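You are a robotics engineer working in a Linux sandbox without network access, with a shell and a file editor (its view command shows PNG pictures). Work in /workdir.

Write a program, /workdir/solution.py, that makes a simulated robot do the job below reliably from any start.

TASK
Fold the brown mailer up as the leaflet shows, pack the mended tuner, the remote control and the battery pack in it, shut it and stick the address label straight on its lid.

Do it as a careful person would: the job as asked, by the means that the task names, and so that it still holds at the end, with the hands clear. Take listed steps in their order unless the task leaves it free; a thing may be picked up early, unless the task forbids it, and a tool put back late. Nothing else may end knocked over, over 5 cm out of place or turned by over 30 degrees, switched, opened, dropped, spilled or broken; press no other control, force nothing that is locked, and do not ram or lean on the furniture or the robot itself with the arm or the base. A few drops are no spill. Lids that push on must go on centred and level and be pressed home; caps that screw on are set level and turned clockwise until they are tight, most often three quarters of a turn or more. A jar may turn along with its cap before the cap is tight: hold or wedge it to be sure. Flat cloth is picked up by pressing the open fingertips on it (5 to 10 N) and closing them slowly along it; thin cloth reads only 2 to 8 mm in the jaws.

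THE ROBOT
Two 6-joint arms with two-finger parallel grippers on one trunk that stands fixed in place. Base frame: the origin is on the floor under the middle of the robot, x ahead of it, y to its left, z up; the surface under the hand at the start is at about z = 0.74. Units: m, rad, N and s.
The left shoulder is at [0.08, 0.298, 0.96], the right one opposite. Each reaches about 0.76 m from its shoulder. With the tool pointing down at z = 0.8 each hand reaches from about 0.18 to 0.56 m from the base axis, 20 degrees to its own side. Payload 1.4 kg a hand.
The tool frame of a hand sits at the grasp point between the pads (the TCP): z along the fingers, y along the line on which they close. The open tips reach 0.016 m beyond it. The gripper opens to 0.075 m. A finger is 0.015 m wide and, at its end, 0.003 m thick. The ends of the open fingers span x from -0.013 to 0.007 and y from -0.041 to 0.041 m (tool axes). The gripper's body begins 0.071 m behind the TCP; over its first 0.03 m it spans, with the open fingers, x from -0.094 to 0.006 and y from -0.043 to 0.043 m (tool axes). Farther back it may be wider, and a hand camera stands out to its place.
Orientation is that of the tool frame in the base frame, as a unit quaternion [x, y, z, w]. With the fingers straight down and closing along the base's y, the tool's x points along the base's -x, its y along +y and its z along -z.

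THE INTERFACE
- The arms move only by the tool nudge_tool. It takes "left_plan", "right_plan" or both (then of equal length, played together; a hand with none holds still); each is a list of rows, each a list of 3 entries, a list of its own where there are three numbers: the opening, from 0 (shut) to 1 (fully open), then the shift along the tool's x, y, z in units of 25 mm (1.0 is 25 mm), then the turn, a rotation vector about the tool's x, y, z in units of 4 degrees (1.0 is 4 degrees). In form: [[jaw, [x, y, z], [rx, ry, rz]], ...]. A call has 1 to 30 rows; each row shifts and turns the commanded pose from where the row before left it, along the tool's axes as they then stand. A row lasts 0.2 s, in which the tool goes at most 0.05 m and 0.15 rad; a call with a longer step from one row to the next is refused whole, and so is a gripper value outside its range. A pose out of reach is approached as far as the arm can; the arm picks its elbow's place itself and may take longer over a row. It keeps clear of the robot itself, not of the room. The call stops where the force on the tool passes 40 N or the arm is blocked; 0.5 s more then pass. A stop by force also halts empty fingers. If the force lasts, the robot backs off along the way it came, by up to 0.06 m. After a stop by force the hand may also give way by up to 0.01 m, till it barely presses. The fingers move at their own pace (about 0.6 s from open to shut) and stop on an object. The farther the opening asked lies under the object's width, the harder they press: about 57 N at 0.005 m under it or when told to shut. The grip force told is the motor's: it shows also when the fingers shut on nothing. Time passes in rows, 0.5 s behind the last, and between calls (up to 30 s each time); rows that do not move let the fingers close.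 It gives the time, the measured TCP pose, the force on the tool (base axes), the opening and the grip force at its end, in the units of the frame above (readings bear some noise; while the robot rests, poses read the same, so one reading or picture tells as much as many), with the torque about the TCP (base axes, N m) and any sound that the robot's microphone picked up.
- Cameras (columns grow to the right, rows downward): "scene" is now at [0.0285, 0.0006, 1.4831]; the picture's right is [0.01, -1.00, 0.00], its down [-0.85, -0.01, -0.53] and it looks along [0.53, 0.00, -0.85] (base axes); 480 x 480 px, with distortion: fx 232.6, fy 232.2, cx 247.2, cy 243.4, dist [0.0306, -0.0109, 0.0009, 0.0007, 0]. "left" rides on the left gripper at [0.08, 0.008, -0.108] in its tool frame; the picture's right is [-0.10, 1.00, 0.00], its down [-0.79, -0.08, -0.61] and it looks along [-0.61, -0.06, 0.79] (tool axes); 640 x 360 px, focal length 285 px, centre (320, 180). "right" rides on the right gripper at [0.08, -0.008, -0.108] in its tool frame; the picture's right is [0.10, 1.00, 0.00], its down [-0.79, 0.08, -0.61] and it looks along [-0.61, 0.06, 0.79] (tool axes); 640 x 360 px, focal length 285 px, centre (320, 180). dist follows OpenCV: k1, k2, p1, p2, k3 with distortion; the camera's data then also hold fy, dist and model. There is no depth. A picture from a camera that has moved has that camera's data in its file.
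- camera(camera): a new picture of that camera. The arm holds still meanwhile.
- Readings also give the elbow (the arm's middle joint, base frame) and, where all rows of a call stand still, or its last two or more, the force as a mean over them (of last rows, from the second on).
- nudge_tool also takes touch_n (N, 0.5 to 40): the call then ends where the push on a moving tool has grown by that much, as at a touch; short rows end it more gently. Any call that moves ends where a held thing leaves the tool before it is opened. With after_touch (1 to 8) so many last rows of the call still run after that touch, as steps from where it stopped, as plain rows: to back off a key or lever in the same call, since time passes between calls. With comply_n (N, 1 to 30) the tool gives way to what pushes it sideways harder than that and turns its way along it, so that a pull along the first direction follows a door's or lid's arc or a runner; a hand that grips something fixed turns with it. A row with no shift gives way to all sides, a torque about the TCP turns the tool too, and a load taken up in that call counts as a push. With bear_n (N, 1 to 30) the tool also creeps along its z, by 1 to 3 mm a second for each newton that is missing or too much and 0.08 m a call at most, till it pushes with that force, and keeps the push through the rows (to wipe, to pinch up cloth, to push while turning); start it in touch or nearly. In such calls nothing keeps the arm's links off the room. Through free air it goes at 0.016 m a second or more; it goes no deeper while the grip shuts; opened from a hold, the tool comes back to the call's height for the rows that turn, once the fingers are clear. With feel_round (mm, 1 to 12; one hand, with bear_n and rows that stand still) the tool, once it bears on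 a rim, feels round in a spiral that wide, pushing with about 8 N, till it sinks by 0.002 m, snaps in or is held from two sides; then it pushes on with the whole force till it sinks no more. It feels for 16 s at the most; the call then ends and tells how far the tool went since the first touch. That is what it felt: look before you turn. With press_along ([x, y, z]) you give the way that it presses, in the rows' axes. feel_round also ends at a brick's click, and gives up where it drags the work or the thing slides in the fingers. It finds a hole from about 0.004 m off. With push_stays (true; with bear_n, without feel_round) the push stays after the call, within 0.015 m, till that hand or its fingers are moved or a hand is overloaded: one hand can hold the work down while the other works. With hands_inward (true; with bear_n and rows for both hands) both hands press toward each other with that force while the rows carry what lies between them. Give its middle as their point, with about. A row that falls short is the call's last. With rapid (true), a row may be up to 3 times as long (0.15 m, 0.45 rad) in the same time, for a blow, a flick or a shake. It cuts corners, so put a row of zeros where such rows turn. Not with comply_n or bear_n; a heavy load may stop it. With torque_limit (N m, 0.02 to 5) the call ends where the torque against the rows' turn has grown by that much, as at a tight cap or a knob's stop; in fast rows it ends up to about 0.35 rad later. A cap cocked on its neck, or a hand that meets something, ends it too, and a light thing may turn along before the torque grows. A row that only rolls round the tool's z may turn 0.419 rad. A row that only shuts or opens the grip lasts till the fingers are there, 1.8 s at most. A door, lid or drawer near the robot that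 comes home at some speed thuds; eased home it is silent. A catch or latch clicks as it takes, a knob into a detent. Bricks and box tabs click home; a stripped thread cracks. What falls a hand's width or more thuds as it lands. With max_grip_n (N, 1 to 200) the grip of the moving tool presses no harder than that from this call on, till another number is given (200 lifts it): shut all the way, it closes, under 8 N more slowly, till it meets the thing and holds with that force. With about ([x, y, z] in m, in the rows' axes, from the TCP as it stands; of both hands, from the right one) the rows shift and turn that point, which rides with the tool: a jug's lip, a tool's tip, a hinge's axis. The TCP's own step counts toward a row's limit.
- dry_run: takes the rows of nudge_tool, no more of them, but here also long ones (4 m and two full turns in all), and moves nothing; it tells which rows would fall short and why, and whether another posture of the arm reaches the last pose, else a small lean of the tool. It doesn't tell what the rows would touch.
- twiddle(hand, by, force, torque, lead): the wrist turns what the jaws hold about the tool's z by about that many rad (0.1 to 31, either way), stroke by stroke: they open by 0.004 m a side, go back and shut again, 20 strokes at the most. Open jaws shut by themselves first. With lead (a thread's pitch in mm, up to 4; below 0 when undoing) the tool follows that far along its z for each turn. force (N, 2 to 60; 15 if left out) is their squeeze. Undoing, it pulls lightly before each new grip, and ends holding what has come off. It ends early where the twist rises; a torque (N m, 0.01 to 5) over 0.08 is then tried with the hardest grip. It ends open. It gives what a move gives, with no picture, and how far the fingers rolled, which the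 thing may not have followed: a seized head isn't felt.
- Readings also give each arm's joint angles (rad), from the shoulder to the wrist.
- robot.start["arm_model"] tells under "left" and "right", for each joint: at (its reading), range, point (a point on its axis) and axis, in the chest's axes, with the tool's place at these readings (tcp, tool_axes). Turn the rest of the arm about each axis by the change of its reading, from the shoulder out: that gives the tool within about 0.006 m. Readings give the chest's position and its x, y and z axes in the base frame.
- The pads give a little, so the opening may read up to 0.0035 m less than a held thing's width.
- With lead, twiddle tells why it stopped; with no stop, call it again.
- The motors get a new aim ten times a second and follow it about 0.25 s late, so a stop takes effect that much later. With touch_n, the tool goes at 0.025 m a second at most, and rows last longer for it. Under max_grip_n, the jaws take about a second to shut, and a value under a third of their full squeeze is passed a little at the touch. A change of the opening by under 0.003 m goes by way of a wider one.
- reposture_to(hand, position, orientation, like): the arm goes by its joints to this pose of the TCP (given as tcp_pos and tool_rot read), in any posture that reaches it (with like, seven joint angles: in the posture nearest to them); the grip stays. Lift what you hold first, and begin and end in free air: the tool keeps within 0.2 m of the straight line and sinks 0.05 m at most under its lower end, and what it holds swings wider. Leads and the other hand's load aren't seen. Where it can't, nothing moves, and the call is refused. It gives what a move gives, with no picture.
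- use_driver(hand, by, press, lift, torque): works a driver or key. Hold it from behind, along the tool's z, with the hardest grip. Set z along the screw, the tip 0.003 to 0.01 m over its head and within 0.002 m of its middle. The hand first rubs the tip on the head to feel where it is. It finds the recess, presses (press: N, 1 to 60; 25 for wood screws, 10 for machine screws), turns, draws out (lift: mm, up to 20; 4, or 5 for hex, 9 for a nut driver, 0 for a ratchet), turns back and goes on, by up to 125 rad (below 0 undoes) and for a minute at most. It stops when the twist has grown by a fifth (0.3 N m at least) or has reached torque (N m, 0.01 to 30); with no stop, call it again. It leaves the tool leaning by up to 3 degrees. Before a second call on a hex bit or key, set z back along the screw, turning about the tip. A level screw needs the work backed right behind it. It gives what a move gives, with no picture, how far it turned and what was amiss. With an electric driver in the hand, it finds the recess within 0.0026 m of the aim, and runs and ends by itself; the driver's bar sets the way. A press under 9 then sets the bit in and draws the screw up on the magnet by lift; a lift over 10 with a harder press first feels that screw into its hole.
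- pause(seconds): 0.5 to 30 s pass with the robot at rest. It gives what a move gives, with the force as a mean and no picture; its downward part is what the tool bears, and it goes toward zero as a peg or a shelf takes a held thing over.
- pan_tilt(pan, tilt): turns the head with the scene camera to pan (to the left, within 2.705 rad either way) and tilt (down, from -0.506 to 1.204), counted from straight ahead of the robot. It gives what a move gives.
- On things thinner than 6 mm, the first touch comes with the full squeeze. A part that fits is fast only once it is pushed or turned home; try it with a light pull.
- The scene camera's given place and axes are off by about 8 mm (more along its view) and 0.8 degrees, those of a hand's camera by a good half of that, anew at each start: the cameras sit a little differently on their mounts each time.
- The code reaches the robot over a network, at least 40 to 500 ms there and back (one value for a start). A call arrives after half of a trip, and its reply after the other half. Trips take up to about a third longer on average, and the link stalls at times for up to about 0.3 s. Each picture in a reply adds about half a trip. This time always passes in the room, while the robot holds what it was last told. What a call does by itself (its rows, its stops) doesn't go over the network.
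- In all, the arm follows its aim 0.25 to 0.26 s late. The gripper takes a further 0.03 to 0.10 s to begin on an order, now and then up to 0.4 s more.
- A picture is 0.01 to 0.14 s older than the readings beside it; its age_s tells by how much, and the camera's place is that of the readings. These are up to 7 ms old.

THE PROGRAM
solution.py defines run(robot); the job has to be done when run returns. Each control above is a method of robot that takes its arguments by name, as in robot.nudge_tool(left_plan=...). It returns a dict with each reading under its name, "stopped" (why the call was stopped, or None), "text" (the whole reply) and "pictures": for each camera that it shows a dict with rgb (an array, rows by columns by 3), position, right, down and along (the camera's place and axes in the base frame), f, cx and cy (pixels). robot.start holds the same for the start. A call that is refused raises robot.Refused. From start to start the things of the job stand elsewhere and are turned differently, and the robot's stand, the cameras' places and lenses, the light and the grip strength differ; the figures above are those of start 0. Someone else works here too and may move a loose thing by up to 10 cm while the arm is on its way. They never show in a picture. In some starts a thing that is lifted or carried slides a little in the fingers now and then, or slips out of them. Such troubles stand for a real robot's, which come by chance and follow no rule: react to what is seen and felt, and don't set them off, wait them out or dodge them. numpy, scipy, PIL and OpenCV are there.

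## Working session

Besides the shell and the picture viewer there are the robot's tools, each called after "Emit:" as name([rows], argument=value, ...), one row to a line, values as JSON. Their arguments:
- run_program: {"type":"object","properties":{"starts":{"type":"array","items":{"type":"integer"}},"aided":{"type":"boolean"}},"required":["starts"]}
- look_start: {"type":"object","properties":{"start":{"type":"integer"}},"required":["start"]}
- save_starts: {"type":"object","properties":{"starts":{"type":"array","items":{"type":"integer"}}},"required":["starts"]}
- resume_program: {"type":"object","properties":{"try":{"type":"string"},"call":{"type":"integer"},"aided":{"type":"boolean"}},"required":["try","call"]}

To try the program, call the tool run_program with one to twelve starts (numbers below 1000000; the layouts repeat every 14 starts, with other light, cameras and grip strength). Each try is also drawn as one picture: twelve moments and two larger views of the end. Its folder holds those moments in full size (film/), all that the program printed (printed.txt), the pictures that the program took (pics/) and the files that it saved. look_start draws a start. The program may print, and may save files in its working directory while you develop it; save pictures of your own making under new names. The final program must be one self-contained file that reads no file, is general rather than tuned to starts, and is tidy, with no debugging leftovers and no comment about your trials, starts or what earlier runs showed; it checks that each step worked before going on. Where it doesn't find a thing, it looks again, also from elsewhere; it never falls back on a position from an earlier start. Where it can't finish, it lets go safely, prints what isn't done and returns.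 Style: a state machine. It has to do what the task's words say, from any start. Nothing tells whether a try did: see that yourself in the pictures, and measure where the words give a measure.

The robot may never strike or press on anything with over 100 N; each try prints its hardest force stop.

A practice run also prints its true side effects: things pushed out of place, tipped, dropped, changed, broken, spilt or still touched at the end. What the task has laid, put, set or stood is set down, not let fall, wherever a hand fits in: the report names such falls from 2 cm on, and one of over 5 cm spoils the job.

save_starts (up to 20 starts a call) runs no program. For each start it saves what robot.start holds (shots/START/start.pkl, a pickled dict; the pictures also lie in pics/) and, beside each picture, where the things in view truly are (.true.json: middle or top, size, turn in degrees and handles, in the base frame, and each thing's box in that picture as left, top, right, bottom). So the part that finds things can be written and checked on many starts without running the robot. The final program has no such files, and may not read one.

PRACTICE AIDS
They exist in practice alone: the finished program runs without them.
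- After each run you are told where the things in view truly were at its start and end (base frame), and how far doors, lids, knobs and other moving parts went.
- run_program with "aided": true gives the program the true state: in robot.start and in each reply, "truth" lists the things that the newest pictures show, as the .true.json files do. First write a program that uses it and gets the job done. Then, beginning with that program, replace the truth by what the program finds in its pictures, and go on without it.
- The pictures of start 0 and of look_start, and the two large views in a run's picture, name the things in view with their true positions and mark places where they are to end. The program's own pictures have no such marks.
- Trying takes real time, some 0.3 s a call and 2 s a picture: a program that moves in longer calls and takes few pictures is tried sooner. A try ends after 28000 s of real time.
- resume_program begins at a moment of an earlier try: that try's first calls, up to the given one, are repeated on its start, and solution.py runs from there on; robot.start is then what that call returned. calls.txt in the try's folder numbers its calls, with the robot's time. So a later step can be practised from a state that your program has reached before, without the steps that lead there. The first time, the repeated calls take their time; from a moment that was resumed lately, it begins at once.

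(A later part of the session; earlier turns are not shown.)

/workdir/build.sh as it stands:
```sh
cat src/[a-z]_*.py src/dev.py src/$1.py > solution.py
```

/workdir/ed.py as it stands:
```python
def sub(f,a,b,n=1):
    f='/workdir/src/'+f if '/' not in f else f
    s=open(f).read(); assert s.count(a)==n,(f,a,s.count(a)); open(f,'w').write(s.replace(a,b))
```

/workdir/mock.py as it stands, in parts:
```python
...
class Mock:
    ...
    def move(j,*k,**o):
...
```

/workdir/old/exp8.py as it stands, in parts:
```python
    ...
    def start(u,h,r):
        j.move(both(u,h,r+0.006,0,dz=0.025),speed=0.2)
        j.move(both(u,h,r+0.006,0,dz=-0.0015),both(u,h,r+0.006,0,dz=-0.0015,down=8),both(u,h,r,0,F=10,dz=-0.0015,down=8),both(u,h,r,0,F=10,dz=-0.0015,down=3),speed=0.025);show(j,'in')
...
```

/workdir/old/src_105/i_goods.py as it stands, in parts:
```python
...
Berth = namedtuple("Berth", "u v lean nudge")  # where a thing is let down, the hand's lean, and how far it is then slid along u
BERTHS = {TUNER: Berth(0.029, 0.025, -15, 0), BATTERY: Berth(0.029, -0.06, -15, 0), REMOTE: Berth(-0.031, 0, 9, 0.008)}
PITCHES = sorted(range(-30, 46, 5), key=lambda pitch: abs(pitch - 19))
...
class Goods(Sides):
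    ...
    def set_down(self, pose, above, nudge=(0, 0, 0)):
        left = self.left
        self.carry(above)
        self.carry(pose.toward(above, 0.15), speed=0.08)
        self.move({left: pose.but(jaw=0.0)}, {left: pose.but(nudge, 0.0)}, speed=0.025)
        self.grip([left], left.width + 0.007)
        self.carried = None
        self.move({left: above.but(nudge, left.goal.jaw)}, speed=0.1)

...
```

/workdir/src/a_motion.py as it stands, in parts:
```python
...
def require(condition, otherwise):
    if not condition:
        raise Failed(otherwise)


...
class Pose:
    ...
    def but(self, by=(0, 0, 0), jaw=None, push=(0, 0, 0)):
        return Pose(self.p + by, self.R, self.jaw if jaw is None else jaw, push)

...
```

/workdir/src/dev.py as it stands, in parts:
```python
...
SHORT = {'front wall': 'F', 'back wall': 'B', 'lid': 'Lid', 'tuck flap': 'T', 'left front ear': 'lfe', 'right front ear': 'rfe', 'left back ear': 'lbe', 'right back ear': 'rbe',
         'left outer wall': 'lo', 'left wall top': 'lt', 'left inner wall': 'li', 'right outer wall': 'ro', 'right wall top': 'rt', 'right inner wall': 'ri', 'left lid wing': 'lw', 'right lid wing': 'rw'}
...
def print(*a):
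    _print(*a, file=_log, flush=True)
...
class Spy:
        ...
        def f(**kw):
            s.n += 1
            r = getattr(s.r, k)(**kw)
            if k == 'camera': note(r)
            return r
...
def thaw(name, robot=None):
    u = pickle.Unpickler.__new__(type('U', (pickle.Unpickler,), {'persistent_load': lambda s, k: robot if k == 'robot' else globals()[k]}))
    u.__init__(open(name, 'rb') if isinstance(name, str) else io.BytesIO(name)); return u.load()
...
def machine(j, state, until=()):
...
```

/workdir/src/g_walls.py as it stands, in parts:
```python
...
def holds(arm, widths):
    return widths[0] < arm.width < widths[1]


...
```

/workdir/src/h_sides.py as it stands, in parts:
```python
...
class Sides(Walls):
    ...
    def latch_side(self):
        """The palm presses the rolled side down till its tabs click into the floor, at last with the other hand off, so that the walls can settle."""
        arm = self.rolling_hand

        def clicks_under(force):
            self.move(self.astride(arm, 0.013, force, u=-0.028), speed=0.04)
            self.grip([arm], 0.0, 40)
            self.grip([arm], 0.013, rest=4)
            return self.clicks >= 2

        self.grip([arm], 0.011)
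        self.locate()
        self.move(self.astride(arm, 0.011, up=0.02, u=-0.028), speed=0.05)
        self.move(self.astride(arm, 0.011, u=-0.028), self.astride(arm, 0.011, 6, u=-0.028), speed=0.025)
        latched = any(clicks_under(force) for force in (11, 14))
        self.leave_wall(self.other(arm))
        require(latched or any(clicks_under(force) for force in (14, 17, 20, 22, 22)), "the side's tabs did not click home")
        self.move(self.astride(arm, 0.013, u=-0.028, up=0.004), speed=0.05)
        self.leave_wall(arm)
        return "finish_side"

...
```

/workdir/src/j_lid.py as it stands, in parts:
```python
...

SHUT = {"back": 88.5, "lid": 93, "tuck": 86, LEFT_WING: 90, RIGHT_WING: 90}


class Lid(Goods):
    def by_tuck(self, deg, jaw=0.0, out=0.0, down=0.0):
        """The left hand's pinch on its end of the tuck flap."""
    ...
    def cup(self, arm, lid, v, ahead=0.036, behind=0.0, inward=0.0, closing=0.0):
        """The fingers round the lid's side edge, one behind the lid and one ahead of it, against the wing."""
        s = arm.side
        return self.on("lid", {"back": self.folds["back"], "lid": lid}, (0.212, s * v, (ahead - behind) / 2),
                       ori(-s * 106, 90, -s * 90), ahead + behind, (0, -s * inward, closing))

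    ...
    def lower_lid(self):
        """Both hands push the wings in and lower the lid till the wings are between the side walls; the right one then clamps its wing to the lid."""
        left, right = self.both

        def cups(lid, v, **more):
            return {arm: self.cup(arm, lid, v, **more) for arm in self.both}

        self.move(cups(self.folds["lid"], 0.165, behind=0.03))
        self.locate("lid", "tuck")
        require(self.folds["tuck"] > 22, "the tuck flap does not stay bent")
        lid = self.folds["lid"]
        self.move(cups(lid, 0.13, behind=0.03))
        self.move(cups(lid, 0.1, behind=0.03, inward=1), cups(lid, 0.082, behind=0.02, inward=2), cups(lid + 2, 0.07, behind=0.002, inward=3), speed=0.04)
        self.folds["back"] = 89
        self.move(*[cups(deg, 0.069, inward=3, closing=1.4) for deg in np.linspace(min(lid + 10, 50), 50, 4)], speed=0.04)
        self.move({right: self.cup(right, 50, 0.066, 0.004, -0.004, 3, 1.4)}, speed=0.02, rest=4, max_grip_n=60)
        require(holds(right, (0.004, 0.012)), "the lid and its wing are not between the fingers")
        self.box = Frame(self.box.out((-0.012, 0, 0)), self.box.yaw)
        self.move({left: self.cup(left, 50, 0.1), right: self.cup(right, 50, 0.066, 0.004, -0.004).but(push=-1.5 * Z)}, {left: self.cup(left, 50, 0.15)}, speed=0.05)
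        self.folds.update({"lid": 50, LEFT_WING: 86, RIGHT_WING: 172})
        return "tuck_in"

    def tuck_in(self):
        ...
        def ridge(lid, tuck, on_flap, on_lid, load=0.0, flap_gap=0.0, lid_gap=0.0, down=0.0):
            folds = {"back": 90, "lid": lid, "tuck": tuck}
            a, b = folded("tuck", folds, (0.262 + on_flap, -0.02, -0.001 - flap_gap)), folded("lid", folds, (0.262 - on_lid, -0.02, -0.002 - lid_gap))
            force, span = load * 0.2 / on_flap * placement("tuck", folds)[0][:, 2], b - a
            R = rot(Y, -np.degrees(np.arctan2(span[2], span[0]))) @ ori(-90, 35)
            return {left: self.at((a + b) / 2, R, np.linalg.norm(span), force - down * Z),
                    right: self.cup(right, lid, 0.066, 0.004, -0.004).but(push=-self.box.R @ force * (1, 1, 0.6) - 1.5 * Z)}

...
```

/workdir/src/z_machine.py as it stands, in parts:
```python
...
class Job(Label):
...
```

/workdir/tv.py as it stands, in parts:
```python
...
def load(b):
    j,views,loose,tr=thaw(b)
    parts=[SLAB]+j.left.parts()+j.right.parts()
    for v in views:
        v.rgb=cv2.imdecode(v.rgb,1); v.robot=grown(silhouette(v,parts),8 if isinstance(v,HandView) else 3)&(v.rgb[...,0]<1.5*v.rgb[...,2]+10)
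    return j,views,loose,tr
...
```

```bash
cd /workdir && sed -n 1,40p src/h_sides.py; cat st.py | head -30; cat > hist.py <<'E'
"""hist.py RUNDIR names from to : angle history per call"""
from lib import *
run,names,a,b=sys.argv[1],sys.argv[2].split(','),int(sys.argv[3]),int(sys.argv[4])
L={v:k for k,v in SHORT.items()}; f=open(f'runs/{run}/cks.pkl','rb'); last=None
while f.peek(1):
    n,bb=pickle.load(f)
    if a<=n<=b:
        j,tr,_=thaw(bb); now=[round(tr['brown mailer '+L[k]]['now']) for k in names]
        if last is None or max(abs(x-y) for x,y in zip(now,last))>1 or j.clicks!=c: print(n,now,'clicks',j.clicks,'F',j.left.force[2],j.right.force[2],'w',j.left.width,j.right.width); last=now; c=j.clicks
E
python3 hist.py 105_start68 lo,lt,li,ro,rt,ri,F,B 256 700 | awk 'NR<14 || $1>345' | head -50
```

```text
# ---------------------------------------------------------------- the ears and the side walls

THREE_CARDS = (0.007, 0.0115)
EAR_GAP = 0.0095  # an opening in which two ears can slide
EAR_PUSH = {  # where an ear is pushed, and the fingers' lean and pitch by the ear's angle
    "front": (-0.104, {-10: (46, 24), 60: (56, 22), 120: (62, 12), 165: (66, 3)}),
    "back": (0.095, {-10: (46, 15), 30: (56, 15), 90: (63, 20), 135: (67, 26), 165: (67, 31)})}


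def sideways(s, lean, pitch):
    """Fingers pitched forward and leaned so that they point in from the side s."""
    return rot(X, -s * lean) @ ori(0, pitch)


def rolled(s, outer, over):
    """The folds of a side whose top and inner wall together have come over by an angle."""
    return {("outer", s): outer, ("top", s): min(over, 95), ("inner", s): max(over - 95, 0)}


class Sides(Walls):
    @property
    def rolling_hand(self):
        """The hand whose side is the next to be finished, if any."""
        return next((arm for arm in self.both if ("outer", arm.side) not in self.fast), None)

    def beside(self, arm, u, v, z, lean, pitch, jaw=0.0, push=(0, 0, 0)):
        return {arm: self.at((u, arm.side * v, z), sideways(arm.side, lean, pitch), jaw, push)}

    def astride(self, arm, jaw=0.0, down=0.0, lean=0.0, up=0.0, u=-0.038, pitch=38):
        """The fingers deep on both sides of the hand's own side of the mailer, the palm's edge on its top."""
        s, R = arm.side, ori(0, pitch)
        tip = vec(u, -s * 0.003, 0.069) + R @ vec(-0.006, 0, 0.077 - up)
        return {arm: self.at(s * 0.103 * Y + rot(X, -s * lean) @ tip, rot(X, -s * 1.15 * lean) @ R, jaw, -down * Z)}

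    def by_wall(self, arm, jaw=0.0, down=0.0, lean=0.0, up=0.0):
        """A pinch on the middle of the hand's own finished side wall."""
        s = arm.side
        return {arm: self.at(vec(0.01, s * 0.104, up) + rot(X, -s * lean) @ vec(0, -s * 0.0045, 0.028), rot(X, -s * 1.1 * lean) @ ori(0, 38), jaw, -down * Z)}
"""st.py RUN keys tag... : box pose and latest truth angles at the first line with each tag"""
import sys,re,glob
keys=sys.argv[2].split(','); tags=sys.argv[3:]
for d in sorted(glob.glob(f'/workdir/runs/{sys.argv[1]}_*')):
    cur={};out={}
    for l in open(d+'/log.txt'):
        m=re.match(r'#(\d+) (\S+): (\(.*?\)y\S+(?: t\d+)?)(.*)\|(.*)',l)
        if not m: continue
        cur.update(re.findall(r'(\w+)=(-?\d+)',m[4]))
        for t in tags:
            if m[2]==t.rstrip('!') and t not in out: out[t]=m[3]+' '+','.join(cur.get(k,'.') for k in keys)+(m[5] if t.endswith('!') else '')
    print(d.split('start')[1],' | '.join(f"{out.get(t,'-'):30s}" for t in tags))
256 [90, 62, 118, 3, 0, 0, 90, 91] clicks 0 F 2.0 13.6 w 0.0089 0.003
262 [90, 59, 119, 3, 0, 0, 90, 91] clicks 0 F 1.6 15.3 w 0.0111 0.003
263 [90, 66, 112, 3, 0, 0, 90, 91] clicks 0 F 17.2 14.3 w 0.0113 0.003
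264 [90, 69, 107, 3, 0, 0, 90, 91] clicks 0 F 23.1 15.4 w 0.0132 0.003
265 [90, 69, 111, 3, 0, 0, 90, 91] clicks 0 F 24.1 15.2 w 0.0086 0.003
266 [90, 70, 107, 3, 0, 0, 90, 91] clicks 0 F 23.8 15.0 w 0.0132 0.003
268 [90, 69, 111, 3, 0, 0, 90, 91] clicks 0 F 26.6 15.1 w 0.0086 0.003
269 [90, 70, 107, 3, 0, 0, 90, 91] clicks 0 F 25.8 14.8 w 0.0132 0.003
271 [90, 70, 107, 3, 0, 0, 88, 91] clicks 0 F 26.6 2.2 w 0.0135 0.0397
272 [90, 70, 107, 3, 0, 0, 83, 91] clicks 0 F 26.4 -3.6 w 0.0135 0.0397
274 [90, 69, 111, 3, 0, 0, 83, 83] clicks 0 F 26.7 -2.2 w 0.0086 0.0397
275 [90, 75, 104, 2, 0, 0, 84, 84] clicks 0 F 25.1 -1.1 w 0.0127 0.0397
276 [90, 80, 100, 2, 0, 0, 84, 84] clicks 2 F 25.2 -2.7 w 0.0127 0.0397
346 [90, 81, 100, 91, 85, 40, 84, 84] clicks 0 F 15.1 2.5 w 0.0089 0.051
347 [90, 81, 100, 90, 69, 107, 84, 84] clicks 0 F 14.4 6.3 w 0.0089 0.0124
348 [90, 81, 100, 90, 68, 112, 84, 84] clicks 0 F 14.2 6.7 w 0.0089 0.0089
349 [90, 81, 100, 90, 69, 106, 84, 84] clicks 0 F 14.9 5.0 w 0.0089 0.0124
354 [90, 80, 100, 90, 69, 110, 84, 84] clicks 0 F -0.1 -0.4 w 0.0089 0.0143
356 [90, 80, 100, 90, 69, 108, 84, 84] clicks 0 F 0.8 -0.4 w 0.0086 0.0116
358 [90, 80, 100, 90, 69, 110, 84, 84] clicks 0 F 13.7 18.9 w 0.0086 0.0111
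359 [90, 80, 100, 90, 70, 108, 84, 84] clicks 0 F 13.7 24.1 w 0.0086 0.013
361 [90, 80, 100, 90, 84, 96, 84, 84] clicks 2 F 14.2 22.3 w 0.0086 0.0127
468 [90, 79, 101, 90, 83, 98, 84, 84] clicks 2 F -2.1 -3.0 w 0.0751 0.0086
489 [90, 79, 101, 90, 81, 98, 84, 84] clicks 2 F -0.2 -0.2 w 0.0022 0.0022
515 [90, 78, 101, 90, 81, 98, 84, 91] clicks 2 F 0.5 -3.1 w 0.0624 0.0065
```

```bash
cd /workdir && cat > /tmp/t.py <<'E'
import sys; sys.path.insert(0,'/workdir')
from lib import *
import glob
L={v:k for k,v in SHORT.items()}
for d in sorted(glob.glob('runs/%s_*'%sys.argv[1])):
    f=open(d+'/cks.pkl','rb'); c=0; k=0; s=''; prev=None
    while f.peek(1):
        n,bb=pickle.load(f); j,tr,_=thaw(bb)
        g=lambda k: round(tr['brown mailer '+L[k]]['now'])
        a=j.rolling_hand
        if a and j.clicks>=2 and c<2: k=5; s+=f' | {a.hand[0]} ({prev})'
        c=j.clicks
        if a: prev=g(a.hand[0]+'t')
        if k and a: s+=f" {g(a.hand[0]+'t')}/{a.force[2]:.0f}N/{a.width*1000:.0f}"; k-=1
    print(d[-2:],s,'| end',g('lt'),g('rt'))
E
python3 /tmp/t.py 105;  python3 /tmp/t.py 104
```

```text
56  | l (76) 91/23N/14 91/23N/14 91/23N/14 91/23N/14 91/-0N/14 | r (69) 91/24N/12 90/-1N/12 90/0N/12 90/-0N/40 90/-3N/40 | end 89 87
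57  | end 0 0
58  | l (72) 90/22N/13 90/24N/13 90/24N/13 91/22N/13 90/0N/13 | r (71) 89/21N/13 90/22N/13 92/22N/13 92/22N/13 91/-1N/13 | end 90 87
10  | end 0 0
13  | end 0 0
27  | end 0 0
t7  | end 0 0
t8  | end 0 0
t9  | end 0 0Traceback (most recent call last):
  File "/tmp/t.py", line 13, in <module>
    if a: prev=g(a.hand[0]+'t')
               ~^^^^^^^^^^^^^^^
  File "/tmp/t.py", line 9, in <lambda>
    g=lambda k: round(tr['brown mailer '+L[k]]['now'])
                      ~~^^^^^^^^^^^^^^^^^^^^^^
KeyError: 'brown mailer left wall top'
```

```bash
cd /workdir && sed -i "s/tr\['brown mailer '+L\[k\]\]\['now'\]/tr.get('brown mailer '+L[k],{'now':0})['now']/" /tmp/t.py && cp /tmp/t.py latch.py && sed -i 1d latch.py && sed -i '1i import sys' latch.py && (python3 latch.py 105 > /tmp/a.txt & python3 latch.py 103 > /tmp/b.txt; wait; cat /tmp/a.txt /tmp/b.txt)
```

```text
56  | l (76) 91/23N/14 91/23N/14 91/23N/14 91/23N/14 91/-0N/14 | r (69) 91/24N/12 90/-1N/12 90/0N/12 90/-0N/40 90/-3N/40 | end 89 87
57  | end 0 0
58  | l (72) 90/22N/13 90/24N/13 90/24N/13 91/22N/13 90/0N/13 | r (71) 89/21N/13 90/22N/13 92/22N/13 92/22N/13 91/-1N/13 | end 90 87
59  | l (79) 82/-3N/11 86/15N/11 92/22N/12 93/22N/9 92/21N/13 | r (71) 91/23N/12 91/24N/12 92/23N/12 92/24N/12 91/-0N/12 | end 91 87
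61  | l (72) 91/22N/13 91/23N/13 91/23N/13 91/22N/13 91/0N/13 | r (76) 82/-1N/11 82/15N/11 90/20N/13 91/20N/9 90/19N/13 | end 90 88
62  | l (70) 82/26N/9 90/25N/13 90/26N/13 90/25N/13 90/24N/13 | r (73) 89/19N/13 90/20N/13 90/19N/13 91/20N/13 90/-1N/13 | end 89 86
63  | l (79) 85/-2N/11 91/16N/11 92/21N/13 92/21N/9 92/20N/13 | r (73) 91/20N/12 91/20N/13 91/22N/13 91/22N/13 91/-1N/13 | end 90 87
64  | l (72) 91/24N/12 91/26N/12 91/24N/12 91/24N/12 91/-1N/12 | r (70) 88/20N/12 89/20N/12 91/21N/12 91/20N/12 90/-0N/12 | end 90 86
65  | l (73) 91/26N/12 91/27N/12 91/26N/12 91/25N/13 91/-2N/13 | r (77) 80/15N/11 88/19N/13 89/21N/9 90/18N/13 91/21N/13 | end 89 87
66  | l (78) 84/-2N/11 90/15N/11 91/20N/13 91/20N/9 91/19N/13 | r (79) 82/16N/11 91/20N/12 91/20N/9 91/19N/13 91/21N/13 | end 90 87
68  | l (75) 80/25N/13 80/26N/9 81/25N/13 81/0N/13 81/-1N/13 | r (71) 84/22N/13 84/23N/13 84/22N/13 84/20N/13 84/-0N/13 | end 78 81
69  | l (74) 91/24N/14 91/26N/14 91/24N/14 91/24N/14 91/-1N/14 | r (70) 85/18N/13 86/20N/13 89/18N/13 90/18N/13 90/1N/13 | end 90 86
13  | end 0 0
```

```bash
cd /workdir && cat > /tmp/e.py <<'E'
import sys; sys.path.insert(0,'/workdir')
from ed import sub
sub('h_sides.py','''"the side's tabs did not click home")
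''','''"the side's tabs did not click home")
        clicks_under(19)
''')
sub('i_goods.py','Berth(-0.031, 0, 9, 0.008)','Berth(-0.031, 0, 9, 0.012)')
sub('i_goods.py','''        self.move({left: pose.but(jaw=0.0)}, {left: pose.but(nudge, 0.0)}, speed=0.025)
''','''        self.move(*[{left: pose.but(by, 0.0)} for by in (0.007 * Z, 0.007 * Z + nudge, nudge)], speed=0.025)
''')
sub('j_lid.py','''        self.move({right: self.cup(right, 50, 0.066, 0.004, -0.004, 3, 1.4)}, speed=0.02, rest=4, max_grip_n=60)
        require(holds(right, (0.004, 0.012)), "the lid and its wing are not between the fingers")
''','''        self.move({right: self.cup(right, 50, 0.066, WING_CLAMP, inward=3, closing=1.4)}, speed=0.02, rest=4, max_grip_n=60)
''')
sub('j_lid.py','self.cup(right, 50, 0.066, 0.004, -0.004)','self.cup(right, 50, 0.066, WING_CLAMP)')
sub('j_lid.py','self.cup(right, lid, 0.066, 0.004, -0.004)','self.cup(right, lid, 0.066, WING_CLAMP)')
sub('j_lid.py','RIGHT_WING: 172','RIGHT_WING: 156')
sub('j_lid.py','''RIGHT_WING: 90}


class''','''RIGHT_WING: 90}
WING_CLAMP = 0.012  # an opening in which the wing's spring holds the lid, and from which the wing springs back square


class''')
E
python3 /tmp/e.py; cat src/exp60.py; cat > src/exp73.py <<'E'
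def run(robot):
    global WING_CLAMP
    WING_CLAMP = (0.0115, 0.0145)[int(robot.start['pictures']['scene']['rgb'].sum()) % 2]
    print('VARIANT', WING_CLAMP)
    machine(Job(Spy(robot)), 'survey')
E
bash build.sh exp73; timeout 500 python3 mock.py 1 2>&1 | tail -5
```

```text
def run(robot):
    machine(Job(Spy(robot)),'survey',('done',))
#289 drag+16 <- hands 7 plate plate 1/12
#295 peel_label+10 <- room 7 f+ feeder r 6/6
#296 peel_label+11 <- room -6 f+ feeder r 4/10
#307 lay_label+10 <- hands 5 f- plate 15/15
#308 lay_label+11 <- hands 1 f- plate 5/19
```

Emit:
run_program(starts=[57,64,68,70,71,72,73,74,75,76,77,81], aided=true)

```text
start 57: the program ran to its end; ended at 1381 s after 852 calls; force stops 0; side effects: none; picture: runs/106_start57/film.png
truly, at the start (base frame, m): brown mailer middle [0.36, 0.023, 0.741], turned -110.0 degrees; mended tuner middle [0.29, 0.265, 0.749], turned -13.0 degrees; brown mailer inside top [0.364, 0.022, 0.743], turned -110.0 degrees; remote control middle [0.442, 0.327, 0.748], turned -100.0 degrees; battery pack middle [0.659, 0.235, 0.748], turned 19.0 degrees; address label middle [0.321, -0.304, 0.815], turned -121.0 degrees; brown mailer right front ear middle [0.222, -0.063, 0.741], turned to -0.0 degrees (shut 90.0, open 0.0); brown mailer right outer wall middle [0.312, -0.108, 0.741], turned to 0.0 degrees (shut 90.0, open 0.0); brown mailer right wall top middle [0.298, -0.145, 0.741], turned to 0.0 degrees (shut 90.0, open 0.0); brown mailer left front ear middle [0.313, 0.178, 0.741], turned to -0.0 degrees (shut 90.0, open 0.0); brown mailer left inner wall middle [0.437, 0.228, 0.741], turned to 0.0 degrees (shut 90.0, open 0.0); brown mailer left wall top middle [0.423, 0.192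, 0.741], turned to 0.0 degrees (shut 90.0, open 0.0); brown mailer right inner wall middle [0.284, -0.182, 0.741], turned to 0.0 degrees (shut 90.0, open 0.0); brown mailer front wall middle [0.267, 0.058, 0.741], turned to 0.0 degrees (shut 90.0, open 0.0); brown mailer left outer wall middle [0.409, 0.154, 0.741], turned to -0.0 degrees (shut 90.0, open 0.0); brown mailer right back ear middle [0.408, -0.132, 0.741], turned to 0.0 degrees (shut 90.0, open 0.0)
truly, at the end (base frame, m): brown mailer middle [0.45, -0.062, 0.741], turned -70.0 degrees; mended tuner middle [0.467, -0.034, 0.752], turned -69.0 degrees; battery pack middle [0.495, -0.112, 0.751], turned 25.0 degrees; address label middle [0.47, -0.077, 0.844], turned -69.0 degrees; label feeder middle [0.35, -0.321, 0.777], turned -121.0 degrees; folded grey t-shirt middle [0.455, 0.569, 0.769], turned -87.0 degrees; folded grey t-shirt middle [0.475, 0.568, 0.749], turned -91.0 degrees; brown mailer tuck flap middle [0.376, -0.089, 0.879], turned to 24.6 degrees (shut 90.0, open 0.0); brown mailer right front ear middle [0.447, -0.17, 0.779], turned to 89.5 degrees (shut 90.0, open 0.0); brown mailer right lid wing middle [0.475, -0.148, 0.822], turned to 95.3 degrees (shut 90.0, open 0.0); brown mailer right wall top middle [0.484, -0.157, 0.815], turned to 87.0 degrees (shut 90.0, open 0.0); brown mailer right outer wall middle [0.485, -0.16, 0.778], turned to 89.6 degrees (shut 90.0, open 0.0); brown mailer front wall middle [0.386, -0.085, 0.778], turned to 84.3 degrees (shut 90.0, open 0.0); green t-shirt middle [0.628, -0.406, 0.763], its own corners (two of the hem, then the upper outer ends) [[0.696, -0.347, 0.746], [0.612, -0.427, 0.742], [0.585, -0.241, 0.741], [0.75, -0.314, 0.742]], the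 middle of its top edge [0.644, -0.271, 0.748], 21% lying open; brown mailer lid middle [0.458, -0.06, 0.845], turned to 59.4 degrees (shut 90.0, open 0.0)
truly, parts that move: brown mailer right front ear turns from 90 (shut) to 0 (open) degrees: -0 at the start, -0 to 172 on the way, 89.5 at the end; brown mailer right outer wall turns from 90 (shut) to 0 (open) degrees: 0 at the start, -0.4 to 90.4 on the way, 89.6 at the end; brown mailer right wall top turns from 90 (shut) to 0 (open) degrees: 0 at the start, -0.4 to 92.1 on the way, 87 at the end; brown mailer left front ear turns from 90 (shut) to 0 (open) degrees: -0 at the start, -0 to 172 on the way, 89.7 at the end; brown mailer left inner wall turns from 90 (shut) to 0 (open) degrees: 0 at the start, -0.2 to 110.9 on the way, 90.8 at the end; brown mailer left wall top turns from 90 (shut) to 0 (open) degrees: 0 at the start, 0 to 98.3 on the way, 88.6 at the end; brown mailer right inner wall turns from 90 (shut) to 0 (open) degrees: 0 at the start, -0.5 to 111.4 on the way, 92.5 at the end; brown mailer front wall turns from 90 (shut) to 0 (open) degrees: 0 at the start, 0 to 91.7 on the way, 84.3 at the end

start 64: the program ran to its end; ended at 1357 s after 835 calls; force stops 0; side effects: none; picture: runs/106_start64/film.png
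truly, at the start (base frame, m): brown mailer middle [0.266, -0.03, 0.741], turned -121.0 degrees; mended tuner middle [0.439, 0.241, 0.749], turned -176.0 degrees; brown mailer inside top [0.269, -0.032, 0.743], turned -121.0 degrees; remote control middle [0.244, 0.238, 0.748], turned -72.0 degrees; battery pack middle [0.496, 0.155, 0.748], turned 26.0 degrees; address label middle [0.265, -0.473, 0.815], turned -90.0 degrees; brown mailer left front ear middle [0.246, 0.132, 0.741], turned to -0.0 degrees (shut 90.0, open 0.0); brown mailer left wall top middle [0.358, 0.125, 0.741], turned to 0.0 degrees (shut 90.0, open 0.0); brown mailer left outer wall middle [0.337, 0.09, 0.741], turned to -0.0 degrees (shut 90.0, open 0.0); brown mailer left inner wall middle [0.378, 0.158, 0.741], turned to 0.0 degrees (shut 90.0, open 0.0); brown mailer right back ear middle [0.285, -0.191, 0.741], turned to 0.0 degrees (shut 90.0, open 0.0); brown mailer back wall middle [0.352, -0.081, 0.741], turned to -0.0 degrees (shut 90.0, open 0.0); brown mailer right outer wall middle [0.194, -0.15, 0.741], turned to -0.0 degrees (shut 90.0, open 0.0); brown mailer right lid wing middle [0.376, -0.235, 0.741], turned to 0.0 degrees (shut 90.0, open 0.0); brown mailer right wall top middle [0.174, -0.184, 0.741], turned to 0.0 degrees (shut 90.0, open 0.0); brown mailer lid middle [0.437, -0.132, 0.741], turned to -0.0 degrees (shut 90.0, open 0.0)
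truly, at the end (base frame, m): brown mailer middle [0.456, -0.059, 0.741], turned -69.0 degrees; mended tuner middle [0.477, -0.019, 0.752], turned 111.0 degrees; battery pack middle [0.506, -0.112, 0.751], turned 24.0 degrees; address label middle [0.487, -0.079, 0.84], turned -69.0 degrees; label feeder middle [0.298, -0.473, 0.777], turned -90.0 degrees; folded grey t-shirt middle [0.358, 0.458, 0.769], turned -88.0 degrees; folded grey t-shirt middle [0.376, 0.465, 0.749], turned -91.0 degrees; green t-shirt middle [0.528, -0.506, 0.763], its own corners (two of the hem, then the upper outer ends) [[0.596, -0.446, 0.746], [0.512, -0.527, 0.742], [0.485, -0.341, 0.741], [0.65, -0.414, 0.742]], the middle of its top edge [0.544, -0.371, 0.748], 21% lying open; brown mailer tuck flap middle [0.384, -0.088, 0.882], turned to 22.9 degrees (shut 90.0, open 0.0); white button middle [0.287, 0.689, 0.755], turned -90.0 degrees; brown mailer right front ear middle [0.456, -0.167, 0.779], turned to 89.6 degrees (shut 90.0, open 0.0); brown mailer right lid wing middle [0.484, -0.146, 0.823], turned to 93.5 degrees (shut 90.0, open 0.0); black socket collar middle [0.34, 0.705, 0.753], turned -90.0 degrees; brown mailer right wall top middle [0.492, -0.153, 0.815], turned to 87.4 degrees (shut 90.0, open 0.0); black button middle [0.287, 0.731, 0.755], turned -90.0 degrees; brown mailer right outer wall middle [0.493, -0.156, 0.778], turned to 89.6 degrees (shut 90.0, open 0.0)
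truly, parts that move: brown mailer left front ear turns from 90 (shut) to 0 (open) degrees: -0 at the start, -0 to 172 on the way, 89.7 at the end; brown mailer left wall top turns from 90 (shut) to 0 (open) degrees: 0 at the start, 0 to 99.1 on the way, 88.3 at the end; brown mailer left outer wall turns from 90 (shut) to 0 (open) degrees: -0 at the start, -0.1 to 90.4 on the way, 89.6 at the end; brown mailer left inner wall turns from 90 (shut) to 0 (open) degrees: 0 at the start, -0.1 to 111.1 on the way, 91.1 at the end; brown mailer right back ear turns from 90 (shut) to 0 (open) degrees: 0 at the start, -6 to 170.1 on the way, 89.6 at the end; brown mailer back wall turns from 90 (shut) to 0 (open) degrees: -0 at the start, -0.1 to 94.8 on the way, 91 at the end; brown mailer right outer wall turns from 90 (shut) to 0 (open) degrees: -0 at the start, -0.2 to 90.4 on the way, 89.6 at the end; brown mailer right lid wing turns from 90 (shut) to 0 (open) degrees: 0 at the start, -8.4 to 159.8 on the way, 93.5 at the end

start 68: the program ran to its end; ended at 1080 s after 650 calls; force stops 0; side effects: none; picture: runs/106_start68/film.png
truly, at the start (base frame, m): brown mailer middle [0.362, -0.006, 0.741], turned -93.0 degrees; mended tuner middle [0.496, 0.294, 0.749], turned -1.0 degrees; brown mailer inside top [0.366, -0.006, 0.743], turned -93.0 degrees; remote control middle [0.332, 0.303, 0.748], turned -89.0 degrees; battery pack middle [0.663, 0.245, 0.748], turned -66.0 degrees; address label middle [0.357, -0.433, 0.815], turned -68.0 degrees; brown mailer left wall top middle [0.372, 0.174, 0.741], turned to 0.0 degrees (shut 90.0, open 0.0); brown mailer left inner wall middle [0.374, 0.213, 0.741], turned to 0.0 degrees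 (shut 90.0, open 0.0); brown mailer left outer wall middle [0.37, 0.134, 0.741], turned to 0.0 degrees (shut 90.0, open 0.0); brown mailer left front ear middle [0.27, 0.129, 0.741], turned to -0.0 degrees (shut 90.0, open 0.0); brown mailer left back ear middle [0.468, 0.117, 0.741], turned to 0.0 degrees (shut 90.0, open 0.0); brown mailer front wall middle [0.262, 0.0, 0.741], turned to 0.0 degrees (shut 90.0, open 0.0); brown mailer right front ear middle [0.256, -0.129, 0.741], turned to -0.0 degrees (shut 90.0, open 0.0); brown mailer right outer wall middle [0.354, -0.145, 0.741], turned to 0.0 degrees (shut 90.0, open 0.0); brown mailer right wall top middle [0.352, -0.185, 0.741], turned to 0.0 degrees (shut 90.0, open 0.0); brown mailer back wall middle [0.462, -0.011, 0.741], turned to -0.0 degrees (shut 90.0, open 0.0)
truly, at the end (base frame, m): address label middle [0.454, -0.082, 0.814], turned -73.0 degrees; label feeder middle [0.388, -0.421, 0.777], turned -68.0 degrees; folded grey t-shirt middle [0.459, 0.511, 0.769], turned -89.0 degrees; folded grey t-shirt middle [0.476, 0.516, 0.749], turned -91.0 degrees; brown mailer right front ear middle [0.443, -0.165, 0.78], turned to 89.9 degrees (shut 90.0, open 0.0); brown mailer right wall top middle [0.48, -0.153, 0.815], turned to 84.7 degrees (shut 90.0, open 0.0); brown mailer right outer wall middle [0.481, -0.157, 0.778], turned to 89.6 degrees (shut 90.0, open 0.0); brown mailer right inner wall middle [0.479, -0.15, 0.779], turned to 94.7 degrees (shut 90.0, open 0.0); brown mailer right lid wing middle [0.481, -0.14, 0.785], turned to 99.4 degrees (shut 90.0, open 0.0); brown mailer front wall middle [0.386, -0.078, 0.778], turned to 84.0 degrees (shut 90.0, open 0.0); brown mailer tuck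 flap middle [0.394, -0.075, 0.777], turned to 85.4 degrees (shut 90.0, open 0.0); green t-shirt middle [0.628, -0.456, 0.763], its own corners (two of the hem, then the upper outer ends) [[0.696, -0.397, 0.746], [0.612, -0.477, 0.742], [0.585, -0.291, 0.741], [0.75, -0.364, 0.741]], the middle of its top edge [0.644, -0.321, 0.748], 21% lying open
truly, parts that move: brown mailer left wall top turns from 90 (shut) to 0 (open) degrees: 0 at the start, 0 to 83.8 on the way, 80.5 at the end; brown mailer left inner wall turns from 90 (shut) to 0 (open) degrees: 0 at the start, 0 to 114.8 on the way, 98.8 at the end; brown mailer left outer wall turns from 90 (shut) to 0 (open) degrees: 0 at the start, -0.6 to 90.4 on the way, 89.7 at the end; brown mailer left front ear turns from 90 (shut) to 0 (open) degrees: -0 at the start, -0 to 172 on the way, 89.5 at the end; brown mailer left back ear turns from 90 (shut) to 0 (open) degrees: 0 at the start, -4.3 to 170.3 on the way, 89.6 at the end; brown mailer front wall turns from 90 (shut) to 0 (open) degrees: 0 at the start, 0 to 91.9 on the way, 84 at the end; brown mailer right front ear turns from 90 (shut) to 0 (open) degrees: -0 at the start, -0 to 172 on the way, 89.9 at the end; brown mailer right outer wall turns from 90 (shut) to 0 (open) degrees: 0 at the start, -0.3 to 91.6 on the way, 89.6 at the end

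start 70: the program ran to its end; ended at 1019 s after 710 calls; force stops 0; side effects: none; picture: runs/106_start70/film.png
truly, at the start (base frame, m): brown mailer middle [0.385, 0.107, 0.741], turned -63.0 degrees; mended tuner middle [0.776, 0.331, 0.749], turned -32.0 degrees; brown mailer inside top [0.389, 0.109, 0.743], turned -63.0 degrees; remote control middle [0.377, 0.381, 0.748], turned -113.0 degrees; battery pack middle [0.595, 0.393, 0.748], turned 91.0 degrees; address label middle [0.394, -0.341, 0.815], turned -92.0 degrees; brown mailer left wall top middle [0.304, 0.268, 0.741], turned to 0.0 degrees (shut 90.0, open 0.0); brown mailer left inner wall middle [0.286, 0.303, 0.741], turned to 0.0 degrees (shut 90.0, open 0.0); brown mailer left outer wall middle [0.322, 0.232, 0.741], turned to 0.0 degrees (shut 90.0, open 0.0); brown mailer right front ear middle [0.355, -0.052, 0.741], turned to -0.0 degrees (shut 90.0, open 0.0); brown mailer front wall middle [0.296, 0.062, 0.741], turned to 0.0 degrees (shut 90.0, open 0.0); brown mailer left front ear middle [0.239, 0.177, 0.741], turned to -0.0 degrees (shut 90.0, open 0.0); brown mailer left back ear middle [0.416, 0.267, 0.741], turned to 0.0 degrees (shut 90.0, open 0.0); brown mailer right outer wall middle [0.449, -0.018, 0.741], turned to -0.0 degrees (shut 90.0, open 0.0); brown mailer right wall top middle [0.467, -0.053, 0.741], turned to 0.0 degrees (shut 90.0, open 0.0); brown mailer back wall middle [0.475, 0.153, 0.741], turned to -0.0 degrees (shut 90.0, open 0.0)
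truly, at the end (base frame, m): battery pack middle [0.506, -0.113, 0.751], turned 21.0 degrees; address label middle [0.463, -0.08, 0.813], turned -70.0 degrees; label feeder middle [0.427, -0.342, 0.777], turned -92.0 degrees; folded grey t-shirt middle [0.458, 0.611, 0.769], turned -89.0 degrees; folded grey t-shirt middle [0.475, 0.616, 0.749], turned -91.0 degrees; brown mailer right front ear middle [0.453, -0.166, 0.779], turned to 89.6 degrees (shut 90.0, open 0.0); brown mailer right wall top middle [0.489, -0.153, 0.815], turned to 86.7 degrees (shut 90.0, open 0.0); brown mailer right outer wall middle [0.49, -0.156, 0.778], turned to 89.6 degrees (shut 90.0, open 0.0); brown mailer right inner wall middle [0.488, -0.149, 0.779], turned to 92.7 degrees (shut 90.0, open 0.0); brown mailer right lid wing middle [0.494, -0.139, 0.784], turned to 95.5 degrees (shut 90.0, open 0.0); brown mailer front wall middle [0.391, -0.083, 0.778], turned to 84.2 degrees (shut 90.0, open 0.0); brown mailer tuck flap middle [0.401, -0.079, 0.777], turned to 81.0 degrees (shut 90.0, open 0.0); green t-shirt middle [0.629, -0.355, 0.762], its own corners (two of the hem, then the upper outer ends) [[0.696, -0.296, 0.746], [0.612, -0.377, 0.742], [0.589, -0.191, 0.741], [0.75, -0.264, 0.741]], the middle of its top edge [0.645, -0.221, 0.748], 21% lying open
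truly, parts that move: brown mailer left wall top turns from 90 (shut) to 0 (open) degrees: 0 at the start, 0 to 88.2 on the way, 85.5 at the end; brown mailer left inner wall turns from 90 (shut) to 0 (open) degrees: 0 at the start, -0.2 to 119.1 on the way, 93.8 at the end; brown mailer left outer wall turns from 90 (shut) to 0 (open) degrees: 0 at the start, 0 to 90.4 on the way, 89.6 at the end; brown mailer right front ear turns from 90 (shut) to 0 (open) degrees: -0 at the start, -0 to 172 on the way, 89.6 at the end; brown mailer front wall turns from 90 (shut) to 0 (open) degrees: 0 at the start, 0 to 92.1 on the way, 84.2 at the end; brown mailer left front ear turns from 90 (shut) to 0 (open) degrees: -0 at the start, -0 to 172 on the way, 89.5 at the end; brown mailer left back ear turns from 90 (shut) to 0 (open) degrees: 0 at the start, -4.9 to 172 on the way, 89.5 at the end; brown mailer right outer wall turns from 90 (shut) to 0 (open) degrees: -0 at the start, -0.4 to 91.7 on the way, 89.6 at the end

start 71: the program ran to its end; ended at 1341 s after 848 calls; force stops 1, the hardest at 40 N; side effects: none; picture: runs/106_start71/film.png
truly, at the start (base frame, m): brown mailer middle [0.36, 0.023, 0.741], turned -110.0 degrees; mended tuner middle [0.29, 0.265, 0.749], turned -13.0 degrees; brown mailer inside top [0.364, 0.022, 0.743], turned -110.0 degrees; remote control middle [0.441, 0.327, 0.748], turned -100.0 degrees; battery pack middle [0.659, 0.235, 0.748], turned 19.0 degrees; address label middle [0.321, -0.304, 0.815], turned -121.0 degrees; brown mailer right outer wall middle [0.312, -0.108, 0.741], turned to 0.0 degrees (shut 90.0, open 0.0); brown mailer right wall top middle [0.298, -0.145, 0.741], turned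 to 0.0 degrees (shut 90.0, open 0.0); brown mailer right back ear middle [0.408, -0.132, 0.741], turned to 0.0 degrees (shut 90.0, open 0.0); brown mailer right inner wall middle [0.284, -0.182, 0.741], turned to 0.0 degrees (shut 90.0, open 0.0); brown mailer right front ear middle [0.222, -0.063, 0.741], turned to -0.0 degrees (shut 90.0, open 0.0); brown mailer left front ear middle [0.312, 0.179, 0.741], turned to -0.0 degrees (shut 90.0, open 0.0); brown mailer left wall top middle [0.423, 0.192, 0.741], turned to 0.0 degrees (shut 90.0, open 0.0); brown mailer back wall middle [0.455, -0.012, 0.741], turned to -0.0 degrees (shut 90.0, open 0.0); brown mailer left outer wall middle [0.409, 0.154, 0.741], turned to -0.0 degrees (shut 90.0, open 0.0); brown mailer left inner wall middle [0.437, 0.229, 0.741], turned to 0.0 degrees (shut 90.0, open 0.0)
truly, at the end (base frame, m): brown mailer middle [0.489, -0.092, 0.741], turned -103.0 degrees; mended tuner middle [0.53, -0.075, 0.752], turned -103.0 degrees; brown mailer inside top [0.493, -0.093, 0.743], turned -103.0 degrees; remote control middle [0.478, -0.09, 0.751], turned 167.0 degrees; battery pack middle [0.508, -0.165, 0.751], turned -13.0 degrees; address label middle [0.321, -0.305, 0.815], turned -121.0 degrees; label feeder middle [0.349, -0.322, 0.777], turned -121.0 degrees; folded grey t-shirt middle [0.458, 0.561, 0.769], turned -89.0 degrees; brown mailer right lid wing middle [0.47, -0.177, 0.843], turned to 100.4 degrees (shut 90.0, open 0.0); folded grey t-shirt middle [0.475, 0.566, 0.749], turned -91.0 degrees; brown mailer right wall top middle [0.466, -0.189, 0.815], turned to 82.1 degrees (shut 90.0, open 0.0); brown mailer right front ear middle [0.428, -0.18, 0.78], turned to 89.9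 degrees (shut 90.0, open 0.0); brown mailer right outer wall middle [0.465, -0.193, 0.778], turned to 89.7 degrees (shut 90.0, open 0.0); brown mailer right inner wall middle [0.467, -0.186, 0.779], turned to 97.2 degrees (shut 90.0, open 0.0); brown mailer tuck flap middle [0.44, -0.08, 0.92], turned to 23.2 degrees (shut 90.0, open 0.0); brown mailer lid middle [0.51, -0.097, 0.861], turned to 41.5 degrees (shut 90.0, open 0.0)
truly, parts that move: brown mailer right outer wall turns from 90 (shut) to 0 (open) degrees: 0 at the start, -0.2 to 91.1 on the way, 89.7 at the end; brown mailer right wall top turns from 90 (shut) to 0 (open) degrees: 0 at the start, -0.4 to 85.5 on the way, 82.1 at the end; brown mailer right back ear turns from 90 (shut) to 0 (open) degrees: 0 at the start, -4.5 to 172 on the way, 89.6 at the end; brown mailer right inner wall turns from 90 (shut) to 0 (open) degrees: 0 at the start, -0.5 to 111.7 on the way, 97.2 at the end; brown mailer right front ear turns from 90 (shut) to 0 (open) degrees: -0 at the start, -0 to 172 on the way, 89.9 at the end; brown mailer left front ear turns from 90 (shut) to 0 (open) degrees: -0 at the start, -0 to 172 on the way, 89.6 at the end; brown mailer left wall top turns from 90 (shut) to 0 (open) degrees: 0 at the start, -0.1 to 81.6 on the way, 77.7 at the end; brown mailer back wall turns from 90 (shut) to 0 (open) degrees: -0 at the start, -0 to 92.3 on the way, 90.8 at the end

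start 72: the program ran to its end; ended at 1269 s after 831 calls; force stops 0; side effects: none; picture: runs/106_start72/film.png
truly, at the start (base frame, m): brown mailer middle [0.424, -0.03, 0.741], turned -92.0 degrees; mended tuner middle [0.594, 0.285, 0.749], turned -173.0 degrees; brown mailer inside top [0.428, -0.03, 0.743], turned -92.0 degrees; remote control middle [0.351, 0.251, 0.748], turned -22.0 degrees; battery pack middle [0.74, 0.183, 0.748], turned 116.0 degrees; address label middle [0.368, -0.364, 0.815], turned -98.0 degrees; brown mailer right front ear middle [0.321, -0.155, 0.741], turned to -0.0 degrees (shut 90.0, open 0.0); brown mailer front wall middle [0.324, -0.027, 0.741], turned to 0.0 degrees (shut 90.0, open 0.0); brown mailer left inner wall middle [0.431, 0.189, 0.741], turned to 0.0 degrees (shut 90.0, open 0.0); brown mailer left front ear middle [0.329, 0.102, 0.741], turned to -0.0 degrees (shut 90.0, open 0.0); brown mailer left wall top middle [0.43, 0.15, 0.741], turned to 0.0 degrees (shut 90.0, open 0.0); brown mailer right outer wall middle [0.42, -0.17, 0.741], turned to -0.0 degrees (shut 90.0, open 0.0); brown mailer left outer wall middle [0.429, 0.11, 0.741], turned to 0.0 degrees (shut 90.0, open 0.0); brown mailer right wall top middle [0.419, -0.209, 0.741], turned to 0.0 degrees (shut 90.0, open 0.0); brown mailer right inner wall middle [0.418, -0.249, 0.741], turned to 0.0 degrees (shut 90.0, open 0.0); brown mailer right back ear middle [0.52, -0.162, 0.741], turned to 0.0 degrees (shut 90.0, open 0.0)
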